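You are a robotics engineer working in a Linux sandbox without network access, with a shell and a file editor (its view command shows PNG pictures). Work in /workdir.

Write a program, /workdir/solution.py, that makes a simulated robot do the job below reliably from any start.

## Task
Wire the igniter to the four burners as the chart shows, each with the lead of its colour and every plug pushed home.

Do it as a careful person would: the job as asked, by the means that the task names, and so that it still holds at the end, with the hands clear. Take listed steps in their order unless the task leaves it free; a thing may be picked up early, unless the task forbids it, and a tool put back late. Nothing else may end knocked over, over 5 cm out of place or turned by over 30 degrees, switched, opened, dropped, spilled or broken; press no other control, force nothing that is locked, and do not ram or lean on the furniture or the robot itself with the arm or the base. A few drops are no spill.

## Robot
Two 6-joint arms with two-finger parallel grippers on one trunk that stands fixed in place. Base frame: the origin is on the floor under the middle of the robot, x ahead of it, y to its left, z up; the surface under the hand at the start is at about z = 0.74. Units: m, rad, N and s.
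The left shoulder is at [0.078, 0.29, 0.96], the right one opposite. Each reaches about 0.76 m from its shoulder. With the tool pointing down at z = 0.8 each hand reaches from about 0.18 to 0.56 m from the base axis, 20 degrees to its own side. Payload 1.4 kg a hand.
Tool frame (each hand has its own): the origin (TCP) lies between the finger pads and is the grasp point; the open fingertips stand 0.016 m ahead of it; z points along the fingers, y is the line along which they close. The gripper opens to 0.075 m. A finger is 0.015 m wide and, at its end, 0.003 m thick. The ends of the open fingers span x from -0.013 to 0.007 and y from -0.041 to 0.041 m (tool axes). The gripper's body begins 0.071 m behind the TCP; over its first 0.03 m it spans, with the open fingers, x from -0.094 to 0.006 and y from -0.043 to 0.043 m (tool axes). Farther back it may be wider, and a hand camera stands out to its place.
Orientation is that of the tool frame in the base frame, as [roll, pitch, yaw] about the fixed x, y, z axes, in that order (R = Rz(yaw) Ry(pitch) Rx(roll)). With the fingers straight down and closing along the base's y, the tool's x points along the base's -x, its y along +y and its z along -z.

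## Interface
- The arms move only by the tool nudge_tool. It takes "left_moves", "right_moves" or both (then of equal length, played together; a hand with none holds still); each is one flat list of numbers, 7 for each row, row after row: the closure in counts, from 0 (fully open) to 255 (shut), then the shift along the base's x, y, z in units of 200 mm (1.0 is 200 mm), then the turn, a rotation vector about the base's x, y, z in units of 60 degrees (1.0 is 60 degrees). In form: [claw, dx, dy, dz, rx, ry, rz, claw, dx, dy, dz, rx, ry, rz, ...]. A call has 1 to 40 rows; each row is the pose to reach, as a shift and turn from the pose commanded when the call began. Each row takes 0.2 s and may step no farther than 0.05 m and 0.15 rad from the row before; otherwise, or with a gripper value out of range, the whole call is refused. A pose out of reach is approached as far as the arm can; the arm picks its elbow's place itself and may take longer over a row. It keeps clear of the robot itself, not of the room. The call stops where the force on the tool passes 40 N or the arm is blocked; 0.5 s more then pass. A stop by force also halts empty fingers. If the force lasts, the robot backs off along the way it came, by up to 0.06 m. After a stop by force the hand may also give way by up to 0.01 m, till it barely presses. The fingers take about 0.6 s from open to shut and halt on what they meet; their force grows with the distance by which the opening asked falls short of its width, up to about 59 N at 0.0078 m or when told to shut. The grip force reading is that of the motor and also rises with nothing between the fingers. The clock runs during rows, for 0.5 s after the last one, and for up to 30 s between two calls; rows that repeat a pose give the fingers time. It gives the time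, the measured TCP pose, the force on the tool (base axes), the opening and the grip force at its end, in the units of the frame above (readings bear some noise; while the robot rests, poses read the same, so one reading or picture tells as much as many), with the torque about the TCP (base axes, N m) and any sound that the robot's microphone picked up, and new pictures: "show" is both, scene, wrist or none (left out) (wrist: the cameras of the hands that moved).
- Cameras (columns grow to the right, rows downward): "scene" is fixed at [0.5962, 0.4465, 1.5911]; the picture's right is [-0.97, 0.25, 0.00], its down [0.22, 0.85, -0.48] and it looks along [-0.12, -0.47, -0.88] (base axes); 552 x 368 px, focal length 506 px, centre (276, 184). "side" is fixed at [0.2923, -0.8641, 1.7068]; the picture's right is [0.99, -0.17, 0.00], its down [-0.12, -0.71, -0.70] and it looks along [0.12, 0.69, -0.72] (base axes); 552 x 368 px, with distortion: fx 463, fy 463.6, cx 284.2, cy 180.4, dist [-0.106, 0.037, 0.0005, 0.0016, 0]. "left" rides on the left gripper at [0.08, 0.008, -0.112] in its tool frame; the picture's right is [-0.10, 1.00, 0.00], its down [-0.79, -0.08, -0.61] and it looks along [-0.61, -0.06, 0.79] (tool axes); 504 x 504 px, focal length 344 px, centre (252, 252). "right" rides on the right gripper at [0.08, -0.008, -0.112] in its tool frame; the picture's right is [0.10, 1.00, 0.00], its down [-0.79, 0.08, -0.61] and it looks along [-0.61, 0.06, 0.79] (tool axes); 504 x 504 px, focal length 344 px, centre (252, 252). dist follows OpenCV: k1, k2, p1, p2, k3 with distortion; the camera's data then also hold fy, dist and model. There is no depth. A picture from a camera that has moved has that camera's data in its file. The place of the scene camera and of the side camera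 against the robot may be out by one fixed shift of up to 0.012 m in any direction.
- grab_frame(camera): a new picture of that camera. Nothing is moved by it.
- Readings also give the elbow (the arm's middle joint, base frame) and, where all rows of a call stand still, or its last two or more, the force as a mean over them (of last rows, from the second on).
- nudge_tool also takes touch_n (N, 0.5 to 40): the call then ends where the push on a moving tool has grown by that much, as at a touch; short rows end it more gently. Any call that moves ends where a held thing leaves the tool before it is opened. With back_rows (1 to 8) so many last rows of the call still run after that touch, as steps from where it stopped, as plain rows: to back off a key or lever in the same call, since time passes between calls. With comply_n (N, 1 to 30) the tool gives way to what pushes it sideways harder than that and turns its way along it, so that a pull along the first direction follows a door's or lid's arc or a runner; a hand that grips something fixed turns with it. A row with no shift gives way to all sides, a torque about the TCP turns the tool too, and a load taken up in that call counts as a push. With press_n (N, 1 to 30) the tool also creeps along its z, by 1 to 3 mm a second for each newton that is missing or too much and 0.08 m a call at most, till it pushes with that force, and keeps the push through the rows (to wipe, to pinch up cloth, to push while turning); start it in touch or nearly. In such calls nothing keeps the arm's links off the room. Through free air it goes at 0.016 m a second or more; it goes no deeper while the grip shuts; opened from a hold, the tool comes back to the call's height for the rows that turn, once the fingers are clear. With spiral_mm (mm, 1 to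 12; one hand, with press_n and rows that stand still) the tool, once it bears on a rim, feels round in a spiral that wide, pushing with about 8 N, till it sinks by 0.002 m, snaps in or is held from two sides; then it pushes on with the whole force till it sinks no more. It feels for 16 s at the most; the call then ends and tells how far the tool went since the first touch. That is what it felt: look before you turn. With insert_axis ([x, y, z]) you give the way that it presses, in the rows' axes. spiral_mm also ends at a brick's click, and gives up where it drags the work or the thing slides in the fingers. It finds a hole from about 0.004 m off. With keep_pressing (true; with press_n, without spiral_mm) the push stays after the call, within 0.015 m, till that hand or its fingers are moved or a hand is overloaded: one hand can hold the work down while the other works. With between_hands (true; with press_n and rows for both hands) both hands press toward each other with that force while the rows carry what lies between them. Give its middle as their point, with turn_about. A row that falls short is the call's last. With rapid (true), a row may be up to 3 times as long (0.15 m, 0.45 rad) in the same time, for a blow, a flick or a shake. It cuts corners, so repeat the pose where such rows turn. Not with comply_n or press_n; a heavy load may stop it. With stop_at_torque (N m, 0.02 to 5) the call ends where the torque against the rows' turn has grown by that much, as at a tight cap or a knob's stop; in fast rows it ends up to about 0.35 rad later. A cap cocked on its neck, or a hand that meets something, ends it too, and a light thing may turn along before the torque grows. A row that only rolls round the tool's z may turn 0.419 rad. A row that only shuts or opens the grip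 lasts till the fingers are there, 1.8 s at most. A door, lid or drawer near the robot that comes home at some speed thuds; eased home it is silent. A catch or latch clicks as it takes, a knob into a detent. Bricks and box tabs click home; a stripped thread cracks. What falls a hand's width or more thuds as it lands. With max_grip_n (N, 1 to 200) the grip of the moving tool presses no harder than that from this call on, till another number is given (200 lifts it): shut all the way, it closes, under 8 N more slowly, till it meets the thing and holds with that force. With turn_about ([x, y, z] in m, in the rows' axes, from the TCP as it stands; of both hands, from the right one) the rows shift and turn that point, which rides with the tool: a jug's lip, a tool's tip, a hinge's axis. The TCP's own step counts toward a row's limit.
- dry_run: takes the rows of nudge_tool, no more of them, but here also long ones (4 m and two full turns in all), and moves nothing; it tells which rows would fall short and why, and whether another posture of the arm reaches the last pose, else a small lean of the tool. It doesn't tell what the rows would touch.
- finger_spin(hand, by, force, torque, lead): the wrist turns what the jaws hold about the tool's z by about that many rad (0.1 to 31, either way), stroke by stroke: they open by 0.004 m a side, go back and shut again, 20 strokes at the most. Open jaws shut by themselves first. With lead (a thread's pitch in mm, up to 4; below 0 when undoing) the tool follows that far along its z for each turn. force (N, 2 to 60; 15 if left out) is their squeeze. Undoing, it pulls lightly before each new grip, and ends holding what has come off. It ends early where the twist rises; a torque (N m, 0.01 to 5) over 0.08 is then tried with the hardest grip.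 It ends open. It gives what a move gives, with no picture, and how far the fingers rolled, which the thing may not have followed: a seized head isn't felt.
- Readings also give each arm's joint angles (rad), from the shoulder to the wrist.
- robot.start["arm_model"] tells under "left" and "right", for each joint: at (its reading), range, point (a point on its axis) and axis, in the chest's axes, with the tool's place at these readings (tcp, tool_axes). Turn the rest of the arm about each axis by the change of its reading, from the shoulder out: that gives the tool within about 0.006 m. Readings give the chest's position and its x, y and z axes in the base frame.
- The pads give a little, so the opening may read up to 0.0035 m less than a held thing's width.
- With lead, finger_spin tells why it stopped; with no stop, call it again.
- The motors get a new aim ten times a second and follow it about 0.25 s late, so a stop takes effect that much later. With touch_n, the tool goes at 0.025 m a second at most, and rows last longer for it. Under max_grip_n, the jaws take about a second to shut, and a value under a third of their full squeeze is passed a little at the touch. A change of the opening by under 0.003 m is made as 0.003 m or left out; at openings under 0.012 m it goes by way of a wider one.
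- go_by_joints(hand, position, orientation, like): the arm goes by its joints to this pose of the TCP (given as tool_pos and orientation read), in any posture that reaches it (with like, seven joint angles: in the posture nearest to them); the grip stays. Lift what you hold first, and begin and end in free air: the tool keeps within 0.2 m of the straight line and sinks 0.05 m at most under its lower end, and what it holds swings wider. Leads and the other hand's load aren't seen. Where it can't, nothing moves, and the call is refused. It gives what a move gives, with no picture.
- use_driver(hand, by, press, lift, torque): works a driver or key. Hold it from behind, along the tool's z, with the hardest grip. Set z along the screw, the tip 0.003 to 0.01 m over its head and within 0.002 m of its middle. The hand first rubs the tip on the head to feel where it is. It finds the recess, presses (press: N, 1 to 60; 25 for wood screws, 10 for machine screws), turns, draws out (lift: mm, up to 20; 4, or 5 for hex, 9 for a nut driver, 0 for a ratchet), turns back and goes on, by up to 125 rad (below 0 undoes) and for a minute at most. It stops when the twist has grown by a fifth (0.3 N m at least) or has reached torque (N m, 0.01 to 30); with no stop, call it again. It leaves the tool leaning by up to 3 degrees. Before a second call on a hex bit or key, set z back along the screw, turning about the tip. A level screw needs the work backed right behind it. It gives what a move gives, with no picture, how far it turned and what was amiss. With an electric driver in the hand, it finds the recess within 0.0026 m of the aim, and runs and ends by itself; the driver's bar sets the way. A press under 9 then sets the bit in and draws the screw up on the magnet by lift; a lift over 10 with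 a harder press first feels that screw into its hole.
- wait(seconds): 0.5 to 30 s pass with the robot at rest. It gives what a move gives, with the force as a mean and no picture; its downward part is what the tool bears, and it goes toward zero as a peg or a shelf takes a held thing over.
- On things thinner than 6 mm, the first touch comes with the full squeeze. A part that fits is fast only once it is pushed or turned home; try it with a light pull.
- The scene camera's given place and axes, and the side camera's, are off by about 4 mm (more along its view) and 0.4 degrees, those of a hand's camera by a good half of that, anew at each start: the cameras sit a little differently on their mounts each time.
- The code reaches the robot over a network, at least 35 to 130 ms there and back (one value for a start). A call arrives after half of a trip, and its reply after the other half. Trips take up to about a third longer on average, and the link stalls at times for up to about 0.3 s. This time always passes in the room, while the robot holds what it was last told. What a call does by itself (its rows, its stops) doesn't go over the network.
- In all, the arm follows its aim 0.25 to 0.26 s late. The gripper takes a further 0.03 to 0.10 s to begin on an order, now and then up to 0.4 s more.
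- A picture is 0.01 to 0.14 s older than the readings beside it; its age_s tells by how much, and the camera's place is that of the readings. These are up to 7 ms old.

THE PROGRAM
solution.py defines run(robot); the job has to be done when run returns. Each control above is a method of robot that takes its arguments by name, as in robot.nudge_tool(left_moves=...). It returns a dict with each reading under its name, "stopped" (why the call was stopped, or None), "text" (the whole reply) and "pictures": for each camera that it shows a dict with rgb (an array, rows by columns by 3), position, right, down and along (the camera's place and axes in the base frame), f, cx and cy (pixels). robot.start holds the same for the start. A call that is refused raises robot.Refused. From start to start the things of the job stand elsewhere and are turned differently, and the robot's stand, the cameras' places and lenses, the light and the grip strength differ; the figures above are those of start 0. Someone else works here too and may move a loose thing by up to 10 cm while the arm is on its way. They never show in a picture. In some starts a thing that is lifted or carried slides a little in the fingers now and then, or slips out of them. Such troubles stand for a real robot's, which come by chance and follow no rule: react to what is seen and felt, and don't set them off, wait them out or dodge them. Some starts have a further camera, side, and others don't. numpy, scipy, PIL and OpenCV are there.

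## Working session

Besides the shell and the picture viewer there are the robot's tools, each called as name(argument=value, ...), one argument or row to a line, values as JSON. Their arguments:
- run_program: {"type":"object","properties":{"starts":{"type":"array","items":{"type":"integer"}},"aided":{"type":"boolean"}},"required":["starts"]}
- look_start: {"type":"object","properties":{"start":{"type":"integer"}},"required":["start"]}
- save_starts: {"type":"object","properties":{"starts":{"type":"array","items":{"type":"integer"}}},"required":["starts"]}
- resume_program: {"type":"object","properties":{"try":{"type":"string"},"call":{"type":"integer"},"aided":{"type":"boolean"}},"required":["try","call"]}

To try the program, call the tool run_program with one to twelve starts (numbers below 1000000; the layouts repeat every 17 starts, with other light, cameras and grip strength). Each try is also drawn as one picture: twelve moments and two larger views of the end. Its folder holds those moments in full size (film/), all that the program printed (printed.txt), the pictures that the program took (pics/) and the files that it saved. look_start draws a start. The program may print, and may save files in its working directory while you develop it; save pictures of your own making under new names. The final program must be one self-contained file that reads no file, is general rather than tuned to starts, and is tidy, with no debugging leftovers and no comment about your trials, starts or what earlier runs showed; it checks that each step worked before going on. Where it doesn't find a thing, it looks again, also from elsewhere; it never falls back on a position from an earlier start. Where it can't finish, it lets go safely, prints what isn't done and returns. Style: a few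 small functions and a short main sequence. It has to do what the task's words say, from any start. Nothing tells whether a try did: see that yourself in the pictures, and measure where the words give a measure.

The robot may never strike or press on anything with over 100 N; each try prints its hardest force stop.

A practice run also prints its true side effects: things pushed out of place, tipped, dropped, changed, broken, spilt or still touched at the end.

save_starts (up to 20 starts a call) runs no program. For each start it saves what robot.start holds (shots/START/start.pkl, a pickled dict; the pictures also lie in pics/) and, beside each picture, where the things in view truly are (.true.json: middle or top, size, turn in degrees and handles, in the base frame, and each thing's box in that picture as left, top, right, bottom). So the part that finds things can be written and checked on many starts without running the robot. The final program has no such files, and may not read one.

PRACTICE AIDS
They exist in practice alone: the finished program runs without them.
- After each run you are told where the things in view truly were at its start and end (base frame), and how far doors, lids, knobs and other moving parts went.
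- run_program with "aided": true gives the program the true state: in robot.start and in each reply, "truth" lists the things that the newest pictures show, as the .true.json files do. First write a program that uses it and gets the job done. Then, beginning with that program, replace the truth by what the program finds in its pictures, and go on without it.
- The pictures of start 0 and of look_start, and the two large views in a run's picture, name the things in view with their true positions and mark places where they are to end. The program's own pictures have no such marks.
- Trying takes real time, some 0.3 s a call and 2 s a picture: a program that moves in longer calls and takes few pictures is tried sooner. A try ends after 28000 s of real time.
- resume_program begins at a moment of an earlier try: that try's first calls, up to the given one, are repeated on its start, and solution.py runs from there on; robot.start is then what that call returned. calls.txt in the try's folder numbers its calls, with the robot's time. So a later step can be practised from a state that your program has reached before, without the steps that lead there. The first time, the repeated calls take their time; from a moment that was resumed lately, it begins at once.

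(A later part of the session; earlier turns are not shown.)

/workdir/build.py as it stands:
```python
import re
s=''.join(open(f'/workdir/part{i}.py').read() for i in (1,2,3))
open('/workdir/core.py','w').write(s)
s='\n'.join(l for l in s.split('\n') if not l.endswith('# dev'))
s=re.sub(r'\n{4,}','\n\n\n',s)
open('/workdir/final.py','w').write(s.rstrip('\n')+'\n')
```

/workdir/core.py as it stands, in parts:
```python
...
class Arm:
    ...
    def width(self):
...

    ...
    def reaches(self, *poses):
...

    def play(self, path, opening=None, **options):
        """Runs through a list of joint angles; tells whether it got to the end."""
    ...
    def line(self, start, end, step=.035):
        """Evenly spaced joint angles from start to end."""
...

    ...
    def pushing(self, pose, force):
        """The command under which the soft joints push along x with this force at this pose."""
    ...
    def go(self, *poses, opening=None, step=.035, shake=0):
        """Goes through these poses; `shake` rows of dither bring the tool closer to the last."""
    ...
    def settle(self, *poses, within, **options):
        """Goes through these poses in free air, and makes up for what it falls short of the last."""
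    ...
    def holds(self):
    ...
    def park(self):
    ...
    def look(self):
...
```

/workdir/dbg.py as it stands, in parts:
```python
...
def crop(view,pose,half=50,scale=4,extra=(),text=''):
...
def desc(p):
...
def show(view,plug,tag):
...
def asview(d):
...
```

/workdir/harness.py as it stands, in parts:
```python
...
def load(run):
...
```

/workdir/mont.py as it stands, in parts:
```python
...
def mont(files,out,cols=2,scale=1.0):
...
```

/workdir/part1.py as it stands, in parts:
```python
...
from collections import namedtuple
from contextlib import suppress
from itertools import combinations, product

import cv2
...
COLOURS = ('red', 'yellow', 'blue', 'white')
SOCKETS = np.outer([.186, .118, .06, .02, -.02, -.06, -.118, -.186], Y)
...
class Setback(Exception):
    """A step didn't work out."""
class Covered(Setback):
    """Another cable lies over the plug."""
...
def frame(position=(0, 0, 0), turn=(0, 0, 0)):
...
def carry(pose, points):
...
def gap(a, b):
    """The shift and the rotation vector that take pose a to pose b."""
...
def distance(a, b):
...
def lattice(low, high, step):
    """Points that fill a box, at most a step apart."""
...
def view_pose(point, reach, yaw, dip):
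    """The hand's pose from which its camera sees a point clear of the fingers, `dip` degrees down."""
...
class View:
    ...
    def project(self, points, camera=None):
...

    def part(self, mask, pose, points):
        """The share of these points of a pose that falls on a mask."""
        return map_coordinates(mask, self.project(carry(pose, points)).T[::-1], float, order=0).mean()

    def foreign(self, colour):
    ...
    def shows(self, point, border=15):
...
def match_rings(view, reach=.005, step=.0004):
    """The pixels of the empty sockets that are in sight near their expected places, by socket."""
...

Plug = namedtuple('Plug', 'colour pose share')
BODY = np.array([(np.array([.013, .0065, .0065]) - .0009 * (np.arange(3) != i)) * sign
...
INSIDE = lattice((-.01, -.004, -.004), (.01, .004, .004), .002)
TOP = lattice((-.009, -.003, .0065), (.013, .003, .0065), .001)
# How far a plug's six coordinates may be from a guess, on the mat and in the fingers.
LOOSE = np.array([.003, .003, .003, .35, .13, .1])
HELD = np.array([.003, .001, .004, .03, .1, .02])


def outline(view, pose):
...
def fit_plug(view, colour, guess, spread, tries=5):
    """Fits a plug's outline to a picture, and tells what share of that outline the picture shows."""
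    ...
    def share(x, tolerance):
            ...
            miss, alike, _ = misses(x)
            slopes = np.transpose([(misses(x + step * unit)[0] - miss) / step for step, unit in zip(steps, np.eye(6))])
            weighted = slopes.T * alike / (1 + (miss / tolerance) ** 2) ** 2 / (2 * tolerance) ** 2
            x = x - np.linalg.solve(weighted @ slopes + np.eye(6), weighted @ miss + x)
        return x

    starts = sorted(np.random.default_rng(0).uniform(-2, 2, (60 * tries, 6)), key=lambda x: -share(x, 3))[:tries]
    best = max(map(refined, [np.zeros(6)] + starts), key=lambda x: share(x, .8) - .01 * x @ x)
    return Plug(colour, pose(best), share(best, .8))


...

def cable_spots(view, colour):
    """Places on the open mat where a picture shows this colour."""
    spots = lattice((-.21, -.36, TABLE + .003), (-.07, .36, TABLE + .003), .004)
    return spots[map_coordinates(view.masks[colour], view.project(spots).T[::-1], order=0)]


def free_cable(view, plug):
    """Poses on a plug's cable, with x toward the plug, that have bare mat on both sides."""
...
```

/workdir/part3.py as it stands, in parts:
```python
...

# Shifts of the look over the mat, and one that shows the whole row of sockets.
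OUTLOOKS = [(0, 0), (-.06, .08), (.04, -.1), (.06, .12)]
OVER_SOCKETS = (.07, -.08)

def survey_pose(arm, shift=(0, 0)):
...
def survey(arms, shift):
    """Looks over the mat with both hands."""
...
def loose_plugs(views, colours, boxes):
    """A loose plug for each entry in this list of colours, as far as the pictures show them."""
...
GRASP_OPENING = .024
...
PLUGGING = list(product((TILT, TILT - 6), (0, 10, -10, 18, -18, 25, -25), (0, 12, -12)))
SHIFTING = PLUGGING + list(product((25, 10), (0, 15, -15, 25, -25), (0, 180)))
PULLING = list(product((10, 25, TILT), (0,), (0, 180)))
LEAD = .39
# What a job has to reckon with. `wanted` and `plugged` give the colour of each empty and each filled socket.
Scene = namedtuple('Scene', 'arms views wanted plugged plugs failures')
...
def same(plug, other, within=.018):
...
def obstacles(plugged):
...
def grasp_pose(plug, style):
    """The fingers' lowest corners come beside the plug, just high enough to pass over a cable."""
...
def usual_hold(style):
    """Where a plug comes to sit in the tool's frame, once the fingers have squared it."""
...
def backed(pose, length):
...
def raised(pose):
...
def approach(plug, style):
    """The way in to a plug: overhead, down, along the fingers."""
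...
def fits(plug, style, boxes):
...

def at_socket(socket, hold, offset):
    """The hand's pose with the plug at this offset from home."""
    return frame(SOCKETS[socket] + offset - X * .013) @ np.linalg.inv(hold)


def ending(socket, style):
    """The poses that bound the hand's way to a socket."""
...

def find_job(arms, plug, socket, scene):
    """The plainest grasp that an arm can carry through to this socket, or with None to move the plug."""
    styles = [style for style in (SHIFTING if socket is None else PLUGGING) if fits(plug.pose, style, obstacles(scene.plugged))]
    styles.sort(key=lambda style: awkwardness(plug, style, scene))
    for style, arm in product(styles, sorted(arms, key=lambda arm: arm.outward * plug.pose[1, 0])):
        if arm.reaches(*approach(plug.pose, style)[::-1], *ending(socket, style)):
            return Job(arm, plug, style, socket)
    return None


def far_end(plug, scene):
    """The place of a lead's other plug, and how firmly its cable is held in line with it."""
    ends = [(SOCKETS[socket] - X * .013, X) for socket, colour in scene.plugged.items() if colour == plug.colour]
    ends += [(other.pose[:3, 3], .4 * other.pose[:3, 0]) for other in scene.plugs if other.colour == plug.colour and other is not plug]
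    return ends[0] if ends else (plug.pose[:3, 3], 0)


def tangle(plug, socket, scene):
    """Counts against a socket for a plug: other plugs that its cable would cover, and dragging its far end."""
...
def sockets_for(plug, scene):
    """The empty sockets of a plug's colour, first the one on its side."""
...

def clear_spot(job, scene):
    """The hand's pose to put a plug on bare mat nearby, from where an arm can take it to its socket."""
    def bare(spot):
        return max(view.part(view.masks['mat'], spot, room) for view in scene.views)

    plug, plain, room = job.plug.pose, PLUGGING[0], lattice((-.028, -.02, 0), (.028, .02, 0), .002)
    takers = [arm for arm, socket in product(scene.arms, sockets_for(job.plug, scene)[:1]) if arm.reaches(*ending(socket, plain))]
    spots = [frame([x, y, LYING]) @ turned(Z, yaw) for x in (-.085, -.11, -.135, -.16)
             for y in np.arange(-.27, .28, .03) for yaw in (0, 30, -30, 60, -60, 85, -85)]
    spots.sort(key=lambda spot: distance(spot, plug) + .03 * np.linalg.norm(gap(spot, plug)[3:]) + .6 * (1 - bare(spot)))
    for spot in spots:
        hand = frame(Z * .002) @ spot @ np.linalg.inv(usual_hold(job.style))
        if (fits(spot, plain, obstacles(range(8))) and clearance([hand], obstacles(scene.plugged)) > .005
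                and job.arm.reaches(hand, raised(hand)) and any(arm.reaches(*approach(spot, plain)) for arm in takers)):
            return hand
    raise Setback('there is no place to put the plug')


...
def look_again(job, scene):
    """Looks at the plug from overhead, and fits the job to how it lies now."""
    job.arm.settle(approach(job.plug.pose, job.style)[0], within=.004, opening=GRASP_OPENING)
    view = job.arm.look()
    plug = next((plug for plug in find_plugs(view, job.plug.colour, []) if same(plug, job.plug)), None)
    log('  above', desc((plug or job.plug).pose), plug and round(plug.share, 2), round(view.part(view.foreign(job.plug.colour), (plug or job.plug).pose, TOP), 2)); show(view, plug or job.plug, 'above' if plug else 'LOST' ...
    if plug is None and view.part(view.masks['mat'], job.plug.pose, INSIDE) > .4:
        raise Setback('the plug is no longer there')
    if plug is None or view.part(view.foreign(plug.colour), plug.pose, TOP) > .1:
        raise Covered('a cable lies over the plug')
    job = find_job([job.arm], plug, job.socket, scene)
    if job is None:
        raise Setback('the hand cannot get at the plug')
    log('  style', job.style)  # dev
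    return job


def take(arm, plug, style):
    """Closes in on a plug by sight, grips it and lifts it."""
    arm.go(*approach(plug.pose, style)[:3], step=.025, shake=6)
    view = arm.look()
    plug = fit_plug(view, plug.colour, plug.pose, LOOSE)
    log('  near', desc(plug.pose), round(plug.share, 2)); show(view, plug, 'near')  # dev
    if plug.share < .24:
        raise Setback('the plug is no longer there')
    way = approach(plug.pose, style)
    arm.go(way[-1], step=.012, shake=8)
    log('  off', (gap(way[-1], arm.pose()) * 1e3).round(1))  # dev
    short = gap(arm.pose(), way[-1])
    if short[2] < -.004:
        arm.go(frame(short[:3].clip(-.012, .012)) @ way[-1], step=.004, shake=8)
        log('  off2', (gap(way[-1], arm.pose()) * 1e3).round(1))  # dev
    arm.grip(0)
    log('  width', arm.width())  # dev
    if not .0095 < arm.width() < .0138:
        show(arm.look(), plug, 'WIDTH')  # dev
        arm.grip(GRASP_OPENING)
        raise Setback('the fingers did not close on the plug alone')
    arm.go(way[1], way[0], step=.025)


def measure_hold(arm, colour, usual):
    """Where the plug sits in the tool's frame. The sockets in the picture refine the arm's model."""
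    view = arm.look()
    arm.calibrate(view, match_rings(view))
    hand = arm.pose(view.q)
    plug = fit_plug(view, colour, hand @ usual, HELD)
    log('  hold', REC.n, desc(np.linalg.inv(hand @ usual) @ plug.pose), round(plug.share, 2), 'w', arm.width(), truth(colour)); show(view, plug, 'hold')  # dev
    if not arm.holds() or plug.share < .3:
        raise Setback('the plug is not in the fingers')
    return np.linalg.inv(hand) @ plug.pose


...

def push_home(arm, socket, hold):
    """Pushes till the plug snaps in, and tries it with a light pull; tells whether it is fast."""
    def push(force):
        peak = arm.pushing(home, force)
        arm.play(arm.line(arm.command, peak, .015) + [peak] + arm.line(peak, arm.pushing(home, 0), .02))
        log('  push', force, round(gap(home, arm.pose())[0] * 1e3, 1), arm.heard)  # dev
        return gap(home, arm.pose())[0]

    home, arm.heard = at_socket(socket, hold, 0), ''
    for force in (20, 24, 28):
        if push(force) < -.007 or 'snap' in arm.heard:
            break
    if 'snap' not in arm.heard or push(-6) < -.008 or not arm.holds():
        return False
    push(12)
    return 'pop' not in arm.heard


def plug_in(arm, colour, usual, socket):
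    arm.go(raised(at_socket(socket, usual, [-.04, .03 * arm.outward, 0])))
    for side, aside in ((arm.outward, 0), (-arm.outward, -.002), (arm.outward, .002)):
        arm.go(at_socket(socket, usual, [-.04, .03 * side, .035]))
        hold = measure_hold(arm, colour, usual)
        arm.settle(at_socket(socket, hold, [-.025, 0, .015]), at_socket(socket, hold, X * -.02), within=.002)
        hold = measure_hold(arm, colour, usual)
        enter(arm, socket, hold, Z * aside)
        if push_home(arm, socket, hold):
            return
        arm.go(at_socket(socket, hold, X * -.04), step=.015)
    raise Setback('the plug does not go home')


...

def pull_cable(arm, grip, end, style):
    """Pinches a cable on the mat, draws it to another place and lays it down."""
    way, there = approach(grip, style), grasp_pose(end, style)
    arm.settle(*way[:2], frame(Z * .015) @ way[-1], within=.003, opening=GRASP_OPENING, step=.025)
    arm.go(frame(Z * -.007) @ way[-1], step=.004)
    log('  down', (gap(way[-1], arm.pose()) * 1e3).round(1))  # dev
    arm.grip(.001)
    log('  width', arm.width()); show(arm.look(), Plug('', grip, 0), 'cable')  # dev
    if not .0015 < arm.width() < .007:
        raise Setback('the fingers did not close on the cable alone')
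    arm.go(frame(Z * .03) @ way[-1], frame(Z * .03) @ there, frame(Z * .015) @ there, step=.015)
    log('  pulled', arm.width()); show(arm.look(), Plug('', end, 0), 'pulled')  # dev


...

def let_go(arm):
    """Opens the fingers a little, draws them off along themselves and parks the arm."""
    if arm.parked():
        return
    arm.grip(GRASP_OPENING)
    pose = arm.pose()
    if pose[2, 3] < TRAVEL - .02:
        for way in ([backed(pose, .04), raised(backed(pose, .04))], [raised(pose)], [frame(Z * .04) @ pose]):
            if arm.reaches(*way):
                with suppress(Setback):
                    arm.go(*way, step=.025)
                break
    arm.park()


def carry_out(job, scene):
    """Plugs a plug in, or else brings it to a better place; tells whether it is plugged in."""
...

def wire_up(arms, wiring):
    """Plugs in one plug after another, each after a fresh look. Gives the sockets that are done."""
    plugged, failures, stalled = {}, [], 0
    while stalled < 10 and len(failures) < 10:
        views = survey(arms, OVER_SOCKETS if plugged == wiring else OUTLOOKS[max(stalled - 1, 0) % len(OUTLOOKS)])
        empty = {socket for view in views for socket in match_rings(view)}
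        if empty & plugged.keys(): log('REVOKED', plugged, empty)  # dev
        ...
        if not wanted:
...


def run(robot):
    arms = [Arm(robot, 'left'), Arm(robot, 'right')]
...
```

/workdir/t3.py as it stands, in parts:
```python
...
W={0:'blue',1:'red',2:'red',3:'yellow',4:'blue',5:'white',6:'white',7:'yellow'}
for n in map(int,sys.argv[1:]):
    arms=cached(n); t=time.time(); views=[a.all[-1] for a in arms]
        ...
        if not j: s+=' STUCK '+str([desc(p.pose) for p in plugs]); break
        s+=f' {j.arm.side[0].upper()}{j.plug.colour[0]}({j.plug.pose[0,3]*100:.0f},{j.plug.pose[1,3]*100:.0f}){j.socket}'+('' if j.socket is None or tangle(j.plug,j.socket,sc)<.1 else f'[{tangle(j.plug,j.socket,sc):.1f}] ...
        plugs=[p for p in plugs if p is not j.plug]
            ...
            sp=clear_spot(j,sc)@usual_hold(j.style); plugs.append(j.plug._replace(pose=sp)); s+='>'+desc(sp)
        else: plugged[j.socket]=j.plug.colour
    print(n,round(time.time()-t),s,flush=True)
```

View /workdir/v/a.png

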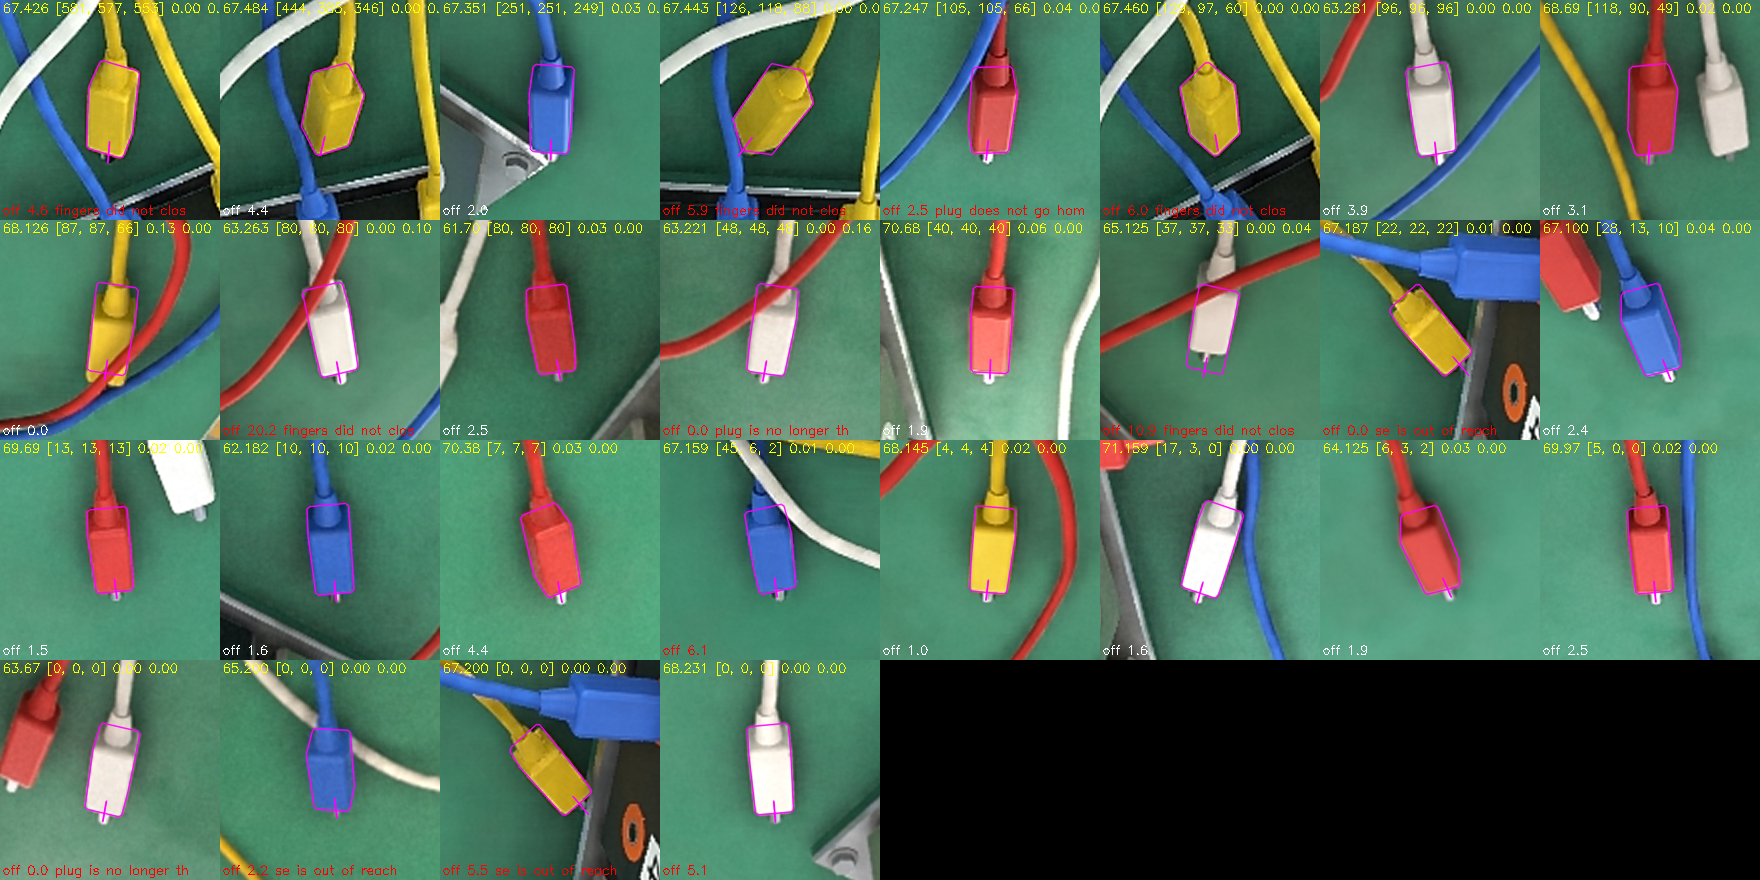

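```bash
cd /workdir; export OMP_NUM_THREADS=1; mkdir -p old/p027; cp part?.py old/p027/; cat > /tmp/p.py <<'E'
def rep(a,b):
    global s
    assert s.count(a)==1,a
    s=s.replace(a,b)
def cut(a,b,new):
    global s
    i=s.index(a); j=s.index(b,i); s=s[:i]+new+s[j:]
s=open('/workdir/part1.py').read()
rep("from contextlib import suppress\n","from contextlib import suppress\nfrom functools import cache\n")
rep('''    def part(self, mask, pose, points):
        """The share of these points of a pose that falls on a mask."""
        return map_coordinates(mask, self.project(carry(pose, points)).T[::-1], float, order=0).mean()
''','''    def falls_on(self, mask, points):
        return map_coordinates(mask, self.project(points).T[::-1], order=0)

    def part(self, mask, pose, points):
        """The share of these points of a pose that falls on a mask."""
        return self.falls_on(mask, carry(pose, points)).mean()
''')
rep("return spots[map_coordinates(view.masks[colour], view.project(spots).T[::-1], order=0)]","return spots[view.falls_on(view.masks[colour], spots)]")
rep("Plug = namedtuple('Plug', 'colour pose share')","Plug = namedtuple('Plug', 'colour pose share view', defaults=(0, None))")
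rep("return Plug(colour, pose(best), share(best, .8))","return Plug(colour, pose(best), share(best, .8), view)")
rep("""# How far a plug's six coordinates may be from a guess, on the mat and in the fingers.""","""# How far a plug's six coordinates may be from a guess: on the mat, in the fingers and in a socket.""")
rep("HELD = np.array([.003, .001, .004, .03, .1, .02])\n","HELD = np.array([.003, .001, .004, .03, .1, .02])\nSEATED = np.array([.003, .002, .0005, .3, .02, .04])\n")
rep('''def cable_spots(''','''def raised_cables(*sightings):
    """The points above a plug and round it that all its sightings show in the colour of one other lead."""
    points = lattice((-.05, -.05, .008), (.05, .05, .04), .002)
    hits = [[plug.view.falls_on(plug.view.masks[colour], plug.pose[:3, 3] + points) for plug in sightings]
            for colour in COLOURS if colour != sightings[0].colour]
    return sightings[0].pose[:3, 3] + points[np.all(hits, axis=1).any(0)]


def cable_spots(''')
open('/workdir/part1.py','w').write(s)

s=open('/workdir/part3.py').read()
rep('''# Shifts of the look over the mat, and one that shows the whole row of sockets.
OUTLOOKS = [(0, 0), (-.06, .08), (.04, -.1), (.06, .12)]
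OVER_SOCKETS = (.07, -.08)''','''OUTLOOKS = [(0, 0), (-.06, .08), (.04, -.1), (.06, .12)]''')
rep('''LEAD = .39
''','''# What the half-open fingertips sweep on their way in, in the tool's frame.
TIPS = np.array([[-.009, -.017, -.03], [.01, .017, .016]])
''')
rep('''def find_job(arms, plug, socket, scene):
    """The plainest grasp that an arm can carry through to this socket, or with None to move the plug."""
    styles = [style for style in (SHIFTING if socket is None else PLUGGING) if fits(plug.pose, style, obstacles(scene.plugged))]
''','''def snags(plug, style, cables):
    points = carry(np.linalg.inv(grasp_pose(plug, style)), cables)
    return ((points > TIPS[0]) & (points < TIPS[1])).all(1).sum() > 8


def find_job(arms, plug, socket, scene, cables=np.empty((0, 3))):
    """The plainest grasp that an arm can carry through to this socket, or with None to move the plug."""
    styles = [style for style in (SHIFTING if socket is None else PLUGGING)
              if fits(plug.pose, style, obstacles(scene.plugged)) and not snags(plug.pose, style, cables)]
''')
cut("def far_end(","def clear_spot(",'''def sockets_of(colours, colour):
    return sorted(socket for socket in colours if colours[socket] == colour)


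def course(start, end, firmness):
    """The likely course of a cable from a plug in a socket to the other one, as seen from above."""
    bow, t = max(.24 - .3 * abs(end - start)[1, 3], .17), np.linspace(0, 1, 40)[:, None]
    return ((1 - t) ** 2 * ((1 + 2 * t) * start[:2, 3] - 3 * t * bow * start[:2, 0])
            + t ** 2 * ((3 - 2 * t) * end[:2, 3] - 3 * (1 - t) * bow * firmness * end[:2, 0]))


class Lead:
    """A lead as it lies now or is expected to lie, with the steps that can follow."""

    LENGTH = .39

    def __init__(self, plugs, filled, empty):
        ends = [home(socket) for socket in filled] + [plug.pose for plug in plugs]
        self.started = bool(filled and empty)
        self.course = course(*ends, .4 if empty else 1) if filled and len(ends) == 2 else None
        self.steps = [self.step(plug, socket, plugs, filled, empty) for plug in plugs for socket in empty]

    def step(self, plug, socket, plugs, filled, empty):
        """Plugging one end in drags the other along, and may make the lead cross itself."""
        others, cost = [], 0
        for other in plugs:
            if other is not plug:
                drag = max(np.linalg.norm(np.diff(course(home(socket), other.pose, .4), axis=0), axis=1).sum() - self.LENGTH, 0)
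                others.append(other._replace(pose=other.pose @ frame(-X * drag)))
                cost = 2 * drag + .8 * ((socket == empty[0]) != (plug.pose[1, 3] > other.pose[1, 3]))
        return plug, socket, cost, Lead(others, filled + [socket], [other for other in empty if other != socket])

    def hinders(self, plug):
        """Counts this cable against taking a plug: most where it arches over it, less over its tail."""
        if self.course is None:
            return 0
        tail, weights = carry(plug.pose, np.outer([.005, -.015, -.035, -.07, -.1, -.13], X)), np.repeat([1, .2], 3)
        misses = np.linalg.norm(self.course[:, None] - tail[:, :2], axis=2)
        arch = np.interp(self.course[:, :1], [-.11, -.05], [1, 2])
        return (np.clip(1.5 - misses / .02, 0, 1) * arch * weights).max() + .2 * self.started


def rate_steps(scene):
    """Each plug and socket that can come next, with the least trouble that it takes to finish that way."""
    @cache
    def hindrance(lead, index, other):
        return other.hinders(lead.steps[index][0])

    def choices(leads):
        for lead in leads:
            for index, (plug, socket, cost, after) in enumerate(lead.steps):
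                others = leads - {lead}
                yield cost + sum(hindrance(lead, index, other) for other in others) + least(others | {after}), plug, socket

    @cache
    def least(leads):
        return min((cost for cost, *_ in choices(leads)), default=0)

    return list(choices(frozenset(Lead([plug for plug in scene.plugs if plug.colour == colour],
                                       sockets_of(scene.plugged, colour), sockets_of(scene.wanted, colour)) for colour in COLOURS)))


def plan(scene):
    """The next job: the one that leaves the other plugs best to get at, and near the rail first."""
    def free(plug, sockets):
        return any(fits(plug.pose, style, obstacles(sockets)) for style in PLUGGING)

    def rank(option):
        cost, plug, _ = option
        return cost - plug.pose[0, 3] + .7 * sum(same(plug, job.plug, .03) for job in scene.failures)

    handy, options = [plug for plug in scene.plugs if free(plug, scene.plugged)], rate_steps(scene)
    options += [(cost + (1.5 if any(plug is other for other in handy) else .01), plug, None) for cost, plug, _ in options]
    log('  options', ' '.join(f'{o[1].colour[0]}{"+-"[int(o[1].pose[1, 0] < 0)]}{o[2]}:{rank(o):.2f}' for o in sorted(options, key=rank)[:7]))  # dev
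    for _, plug, socket in sorted(options, key=rank):
        job = find_job(scene.arms, plug, socket, scene)
        if job and (socket is None or all(free(other, [*scene.plugged, socket]) for other in handy if other is not plug)):
            return job
    return None


def stray(scene):
    """A plug that no job gets at. One that is hidden is taken to lie where its cable ends."""
    if scene.plugs:
        return scene.plugs[len(scene.failures) % len(scene.plugs)]
    colour = next(iter(scene.wanted.values()))
    start = SOCKETS[sockets_of(scene.plugged, colour)].sum(0)
    spots = [spot for view in scene.views for spot in cable_spots(view, colour)]
    return Plug(colour, frame(max(spots, key=lambda spot: np.linalg.norm(spot - start), default=start)))


''')
rep('''def at_socket(socket, hold, offset):
    """The hand's pose with the plug at this offset from home."""
    return frame(SOCKETS[socket] + offset - X * .013) @ np.linalg.inv(hold)
''','''def home(socket):
    return frame(SOCKETS[socket] - X * .013)


def at_socket(socket, hold, offset):
    """The hand's pose with the plug at this offset from home."""
    return frame(offset) @ home(socket) @ np.linalg.inv(hold)
''')
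rep('''lattice((-.028, -.02, 0), (.028, .02, 0), .002)
    takers = [arm for arm, socket in product(scene.arms, sockets_for(job.plug, scene)[:1]) if arm.reaches(*ending(socket, plain))]
''','''lattice((-.045, -.02, 0), (.028, .02, 0), .002)
    socket = min(sockets_of(scene.wanted, job.plug.colour), key=lambda socket: socket * plug[1, 0])
    takers = [arm for arm in scene.arms if arm.reaches(*ending(socket, plain))]
''')
rep('''    job = find_job([job.arm], plug, job.socket, scene)
    if job is None:
        raise Setback('the hand cannot get at the plug')
    log('  style', job.style)  # dev
''','''    cables = raised_cables(plug, job.plug)
    job = find_job([job.arm], plug, job.socket, scene, cables) or find_job([job.arm], plug, None, scene, cables)
    if job is None:
        raise Covered('the hand cannot get at the plug')
    log('  style', job.style, job.socket, len(cables))  # dev
''')
cut("def take(","def measure_hold(",'''def take(arm, plug, style):
    """Closes in on a plug by sight, grips it and lifts it."""
    *way, grasp = approach(plug.pose, style)
    arm.go(*way, step=.025, shake=6)
    closer = fit_plug(arm.look(), plug.colour, plug.pose, LOOSE)
    log('  near', desc(closer.pose), round(closer.share, 2)); show(closer.view, closer, 'near')  # dev
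    if closer.share > .45:
        better = grasp_pose(closer.pose, style)
        grasp = better if arm.reaches(better) else frame(closer.pose[:3, 3] - plug.pose[:3, 3]) @ grasp
    elif closer.view.part(closer.view.masks['mat'], plug.pose, INSIDE) > .6:
        raise Setback('the plug is no longer there')
    arm.go(grasp, step=.012, shake=8)
    log('  off', (gap(grasp, arm.pose()) * 1e3).round(1))  # dev
    short = gap(arm.pose(), grasp)
    if short[2] < -.004:
        arm.go(frame(short[:3].clip(-.012, .012)) @ grasp, step=.004, shake=8)
        log('  off2', (gap(grasp, arm.pose()) * 1e3).round(1))  # dev
    arm.grip(0)
    log('  width', arm.width())  # dev
    if not .0095 < arm.width() < .0138:
        show(arm.look(), plug, 'WIDTH')  # dev
        arm.grip(GRASP_OPENING)
        raise Setback('the fingers did not close on the plug alone')
    arm.go(way[1], way[0], step=.025)


''')
cut("def push_home(","def plug_in(",'''def push(arm, pose, force):
    """Pushes a plug into its socket, or pulls, and relaxes; gives how far the hand then is beyond this pose."""
    peak = arm.pushing(pose, force)
    arm.play(arm.line(arm.command, peak, .015) + [peak] + arm.line(peak, arm.pushing(pose, 0), .02))
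    log('  push', force, round(gap(pose, arm.pose())[0] * 1e3, 1), arm.heard)  # dev
    return gap(pose, arm.pose())[0]


def push_home(arm, pose):
    """Pushes till the plug snaps in, and tries it with a light pull; tells whether it is fast."""
    arm.heard = ''
    for force in (20, 24, 28):
        if push(arm, pose, force) < -.007 or 'snap' in arm.heard:
            break
    if 'snap' not in arm.heard or push(arm, pose, -6) < -.008 or not arm.holds():
        return False
    push(arm, pose, 14)
    return 'pop' not in arm.heard


''')
rep("if push_home(arm, socket, hold):","if push_home(arm, at_socket(socket, hold, X * 0)):")
cut("def pull_cable(","def let_go(",'''def pull_cable(arm, plug, grip, shift, style):
    """Pinches a plug's cable on the mat, draws it by this shift and lays it down."""
    arm.settle(*approach(grip, style)[:2], within=.003, opening=GRASP_OPENING)
    seen = min(free_cable(arm.look(), plug), key=lambda pose: distance(pose, grip), default=grip)
    log('  seen', desc(seen))  # dev
    grasp = grasp_pose(seen if distance(seen, grip) < .03 else grip, style)
    arm.go(frame(Z * .015) @ grasp, step=.025, shake=8)
    arm.go(frame(Z * -.007) @ grasp, step=.004)
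    log('  down', (gap(grasp, arm.pose()) * 1e3).round(1))  # dev
    arm.grip(.001)
    log('  width', arm.width()); show(arm.look(), Plug('', grip), 'cable')  # dev
    if not .0015 < arm.width() < .007:
        raise Setback('the fingers did not close on the cable alone')
    arm.go(*(frame(offset) @ grasp for offset in (Z * .025, shift + Z * .025, shift + Z * .015)), step=.015)


def uncover(plug, scene):
    """Draws a plug out from under other cables, by the nearest free and low stretch of its own."""
    grips = [grip for view in scene.views for grip in free_cable(view, plug)]
    grips.sort(key=lambda grip: distance(grip, plug.pose) + 2 * max(grip[0, 3] + .11, 0))
    for grip, style, arm in product(grips, PULLING, scene.arms):
        end = grip @ frame(-X * np.clip(distance(grip, plug.pose) + .01, .055, .18))
        end[0, 3] = np.clip(end[0, 3], -.21, -.08)
        if all(fits(pose, style, obstacles(scene.plugged)) and arm.reaches(*approach(pose, style)) for pose in (grip, end)):
            log('  PULL', arm.side, desc(grip), desc(end), style)  # dev
            return pull_cable(arm, plug, grip, end[:3, 3] - grip[:3, 3], style)
    raise Setback('no part of its cable is free')


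def press_in(arm, socket):
    """Takes hold of a plug that stands in its socket, and pushes it home."""
    pose = at_socket(socket, usual_hold(PLUGGING[0]), X * -.001)
    arm.settle(raised(backed(pose, .05)), backed(pose, .05), backed(pose, .025), within=.002, opening=GRASP_OPENING)
    arm.go(pose, step=.012, shake=8)
    arm.grip(0)
    log('PRESS', socket, arm.width(), (gap(pose, arm.pose()) * 1e3).round(1))  # dev
    if .0095 < arm.width() < .0138:
        push(arm, pose, 20)


''')
cut("def wire_up(","def run(",'''def inspect(arm, wiring):
    """Looks along this arm's half of the rail; gives the empty sockets, and those whose plug stands out."""
    poses = (view_pose([-.013, .09 * arm.outward, 0], .25, 0, dip) for dip in (52, 45, 38))
    arm.go(next(filter(arm.reaches, poses), survey_pose(arm)), opening=0)
    view = arm.look()
    arm.park()
    plugs = {socket: fit_plug(view, colour, home(socket), SEATED, tries=2) for socket, colour in wiring.items() if view.shows(SOCKETS[socket])}
    depths = {socket: plug.pose[0, 3] for socket, plug in plugs.items() if plug.share > .45}
    log('INSPECT', arm.side, list(match_rings(view)), ' '.join(f'{k}:{p.pose[0, 3] * 1e3 + 13:.1f}/{p.share:.2f}' for k, p in plugs.items()))  # dev
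    usual = np.percentile(list(depths.values()) or 0, 70)
    return set(match_rings(view)), [socket for socket in depths if depths[socket] < usual - .001 and SOCKETS[socket, 1] * arm.outward > 0]


def seat_all(arms, wiring):
    """Pushes home again any plug that has slid back; gives the sockets that have lost their plug."""
    empty = set()
    for arm in arms:
        for _ in range(3):
            lost, proud = inspect(arm, wiring)
            empty |= lost
            if not proud:
                break
            for socket in proud:
                with suppress(Setback):
                    press_in(arm, socket)
                let_go(arm)
    return empty


def wire_up(arms, wiring):
    """Plugs in one plug after another, each after a fresh look. Gives the sockets that are done."""
    plugged, failures, stalled = {}, [], 0
    while stalled < 10 and len(failures) < 10:
        if plugged == wiring:
            empty = seat_all(arms, wiring)
            if not empty:
                break
            log('REVOKED', plugged, empty)  # dev
            plugged = {socket: colour for socket, colour in plugged.items() if socket not in empty}
        views = survey(arms, OUTLOOKS[max(stalled - 1, 0) % len(OUTLOOKS)])
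        empty = {socket for view in views for socket in match_rings(view)}
        if empty & plugged.keys(): log('REVOKED', plugged, empty)  # dev
        plugged = {socket: colour for socket, colour in plugged.items() if socket not in empty}
        wanted = {socket: colour for socket, colour in wiring.items() if socket not in plugged}
        scene = Scene(arms, views, wanted, plugged, loose_plugs(views, list(wanted.values()), obstacles(plugged)), failures)
        job, stalled = plan(scene), stalled + 1
        try:
            if job and carry_out(job, scene):
                plugged[job.socket], stalled = job.plug.colour, 0
            elif not job and stalled > 2:
                uncover(stray(scene), scene)
        except Setback as setback:
            print(f'Trying again: {setback}')
            log('SETBACK', setback)  # dev
            failures += [job] if job else []
        for arm in arms:
            let_go(arm)
    return plugged


''')
open('/workdir/part3.py','w').write(s)
t=open('/workdir/t3.py').read()
t=t.replace("+('' if j.socket is None or tangle(j.plug,j.socket,sc)<.1 else f'[{tangle(j.plug,j.socket,sc):.1f}]')","+hs(j,sc)")
t=t.replace("for n in map(int","""def hs(j,sc):
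    h=sum(Lead([p for p in sc.plugs if p.colour==c],sockets_of(sc.plugged,c),[]).hinders(j.plug) for c in COLOURS if c!=j.plug.colour)
    return f'[{h:.1f}]' if h>.45 else ''
for n in map(int""")
t=t.replace("else: plugged[j.socket]=j.plug.colour","""else:
            L=Lead([p for p in sc.plugs if p.colour==j.plug.colour],sockets_of(plugged,j.plug.colour),sockets_of(sc.wanted,j.plug.colour))
            after=[st[3] for st in L.steps if st[0] is j.plug and st[1]==j.socket][0]
            plugs=[p for p in plugs if p.colour!=j.plug.colour]+[st[0] for st in after.steps]
            plugged[j.socket]=j.plug.colour""")
open('/workdir/t3.py','w').write(t)
E
python /tmp/p.py && python build.py && (timeout 500 python t3.py 0 1 2 3 4 5 6 7 8 > d1.txt 2>&1 & timeout 500 python t3.py 9 10 11 12 13 14 15 16; wait; cat d1.txt)
```

```text
9 12  Rw(-5,-30)6 Rw(-7,10)5 Rr(-9,20)1 Lb(-20,-25)4 Lb(-13,13)0 Lr(-9,-20)2 Ry(-20,20)3 Ly(-21,-19)None>(-160.0,-180.0,-27.5|y-60 p-0 r0) Ry(-16,-18)7
10 24  Lr(-4,27)1 Lr(-5,-13)2 Lw(-7,23)5 Lw(-8,-17)6 Rb(-10,-23)4 Ly(-13,31)3 Rb(-19,15)None[0.6]>(-135.0,150.0,-27.5|y60 p-0 r0) Lb(-14,15)0[0.9] Ly(-20,-8)None[0.6]>(-160.0,-150.0,-27.5|y-60 p-0 r0) Ry(-16,-15)7
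11 8  Lw(-5,20)5 Lw(-6,-18)6 Lb(-2,-31)4 Lr(-10,19)1 Rb(-3,7)None>(-135.0,90.0,-27.5|y60 p0 r0) Lb(-14,9)0 Ry(-18,11)3 Lr(-9,-20)2 Ly(-21,-27)7
12 23  Lw(-6,-25)6 Rw(-8,14)5 Lb(-13,-29)4 Lr(-4,11)1 Ry(-19,18)3 Rb(-15,11)None>(-110.0,90.0,-27.5|y60 p-0 r0) Lb(-11,9)0[0.6] Ry(-17,-21)7 STUCK ['(-10.3,-216.1,-29.5|y-89 p1 r7)']
13 15  Lb(-9,28)0 Lb(-14,-10)4 Lw(-4,13)5 Lr(-7,-16)2[0.5] Lw(-11,-25)6 Ry(-19,15)3 Ly(-17,-24)7 Rr(-16,21)None>(-85.0,150.0,-27.5|y60 p0 r0) Lr(-8,15)1[0.9]
14 6  Lr(-11,-11)2 Rw(-4,-23)6 Rw(-6,16)5 Rr(-13,28)1 Lb(-4,33)0 Lb(-18,-3)4 Ry(-16,19)3 Ry(-21,-20)7
15 8  Rw(-3,24)5 Rw(-3,-15)6 Rb(-12,-25)4 Rb(-20,13)0 Rr(-3,8)1[0.8] Rr(-4,-22)2 Ry(-17,22)3 Ry(-21,-16)7
16 9  Ly(-4,-7)3 Rw(-4,11)5 Rw(-5,-26)6 Lr(-10,-19)2 Ry(-11,30)7 Rr(-12,20)1 Lb(-14,-16)4[1.9] Lb(-13,23)0
0 6  Lr(-10,-19)2 Ry(-19,12)3 Rr(-10,21)1 Lw(-6,-16)6 Ry(-9,-26)7 Lb(-19,-10)4 Lw(-3,21)5 Lb(-15,29)0
1 12  Rr(-8,19)1 Lr(-9,-20)2 Lw(-5,-15)6 Lb(-14,-11)4 Lw(-4,22)5 Lb(-8,27)0 Ry(-20,22)3 Ly(-20,-17)None>(-160.0,-150.0,-27.5|y-60 p-0 r0) Ry(-16,-15)7
2 7  Lr(-0,-28)2 Lr(-4,11)1 Lb(-11,-17)4 Lb(-12,22)0 Ly(-17,28)3 Ly(-17,-11)7 Lw(-7,26)5[0.5] Lw(-5,-13)6[0.7]
3 7  Rb(-3,30)0 Lb(-4,-9)4 Rw(-3,12)5 Rw(-6,-27)6 Rr(-12,-26)2 Rr(-11,13)1 Ry(-21,14)3 Ry(-21,-25)7
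4 10  Rw(-4,-17)6 Rw(-8,21)5 Rb(-15,-27)4 Rb(-10,11)0 Rr(-8,-26)2 Rr(-3,13)1 Ry(-12,26)3 Ly(-18,-12)None[1.0]>(-135.0,-120.0,-27.5|y-60 p-0 r0) Ry(-14,-12)7[1.0]
5 8  Lr(-2,-11)2 Rw(-3,14)5 Rr(-15,26)1 Lb(-6,29)0 Lb(-15,-8)4 Rw(-7,-26)6 Ry(-17,21)3 Ry(-17,-18)7
6 11  Lr(-3,-7)2 Rw(-2,24)5 Rw(-8,-14)6 Rb(-16,-26)4 Rb(-13,13)0 Lr(-5,31)1 Ry(-17,26)3 Ly(-22,-13)None>(-135.0,-120.0,-27.5|y-60 p-0 r0) Ry(-14,-12)7[1.0]
7 7  Rw(-8,20)5 Rw(-13,-18)6 Rb(-8,-26)4 Rr(-10,14)1 Rb(-15,11)0 Ry(-4,8)3[1.1] Rr(-2,-21)2 Ry(-14,-29)7
8 6  Lw(-4,-17)6 Lb(-15,-14)4 Rw(-4,21)5 Rb(-19,25)0 Rr(-10,13)1 Ry(-16,11)3[0.5] Rr(-8,-21)2 Ry(-20,-28)7
```

```bash
cd /workdir; export OMP_NUM_THREADS=1; python - <<'E'
s=open('part3.py').read()
a="""                cost = 2 * drag + .8 * ((socket == empty[0]) != (plug.pose[1, 3] > other.pose[1, 3]))
"""
assert a in s
s=s.replace(a,"""                crossed = (socket == empty[0]) != (plug.pose[1, 3] > other.pose[1, 3])
                cost = 2 * drag + .8 * crossed + np.interp(other.pose[0, 3], [-.06, 0], [0, 1])
""").replace('"""Plugging one end in drags the other along, and may make the lead cross itself."""','"""Plugging one end in may cross the lead, and may drag the other end along or against the rail."""')
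open('part3.py','w').write(s)
E
python build.py; (timeout 500 python t24.py 022 > d2.txt 2>&1 &) ; timeout 300 python t3.py 12 7 8 16 15; sleep 120; tail -2 d2.txt; cat > t25.py <<'E'
from dbg import *
from core import *
import glob
def mk(x): return asview({**x,'rgb':cv2.imdecode(x['picture']['rgb'],cv2.IMREAD_UNCHANGED)})
R=[]; N=0
def cnt(pose,style,C):
    p=carry(np.linalg.inv(grasp_pose(pose,style)),C); return int(((p>TIPS[0])&(p<TIPS[1])).all(1).sum())
for f in sorted(glob.glob('cache/pairs*.pkl')):
  for e in pickle.load(open(f,'rb')):
    N+=1; a,s=mk(e['above']),mk(e['survey']); pa,ps=e['pa']._replace(view=a),e['ps']._replace(view=s)
    C=raised_cables(pa,ps); h=cnt(pa.pose,e['style'],C)
    bad=(e['off'] or 0)>5.5 or e['setback']
    if h>2 or bad:
        alt=[st for st in SHIFTING if cnt(pa.pose,st,C)<=8]
        im=crop(a,pa.pose,55,2,text=f"{e['id']} {h} {alt[:1]}")
        cv2.putText(im,f"off {e['off'] or 0:.1f} {(e['setback'] or '')[4:24]}",(2,214),0,.42,(255,255,255) if not bad else (0,0,255),1)
        R.append((-h,im))
R.sort(key=lambda r:r[0]); print(N,len(R)); mont([r[1] for r in R[:40]],'v/a.png',8)
E
timeout 200 python t25.py
```

```text
12 29  Lw(-6,-25)6 Rw(-8,14)5 Lb(-13,-29)4 Ry(-17,-21)7 Ry(-18,13)3 Rb(-15,11)None>(-110.0,90.0,-27.5|y60 p-0 r0) Lb(-11,9)0 Lr(-4,11)2[0.8] Rr(-1,-27)None[0.5]>(-85.0,-270.0,-27.5|y-60 p-0 r0) Lr(-8,-27)1
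7 8  Rw(-8,20)5 Rw(-13,-18)6 Ry(-4,8)3 Rb(-8,-26)4 Rb(-15,11)0 Rr(-3,-23)2 Rr(-10,14)1[1.1] Ry(-14,-29)7
8 7  Lw(-4,-17)6 Lb(-15,-14)4 Rw(-4,21)5 Rb(-19,25)0 Rr(-10,13)1 Ry(-16,11)3[0.5] Rr(-8,-21)2 Ry(-20,-28)7
16 10  Ly(-4,-7)3 Rw(-4,11)5 Rw(-5,-26)6 Lr(-10,-19)2 Ry(-11,30)7 Rr(-12,20)1 Lb(-14,-16)4[1.9] Lb(-13,23)0
15 11  Rw(-3,-15)6 Rw(-3,21)5 Rb(-12,-25)4 Rb(-20,13)0 Rr(-3,8)1[0.8] Rr(-4,-22)2 Ry(-17,22)3 Ry(-21,-16)7
56 96
57 106
207 41
```

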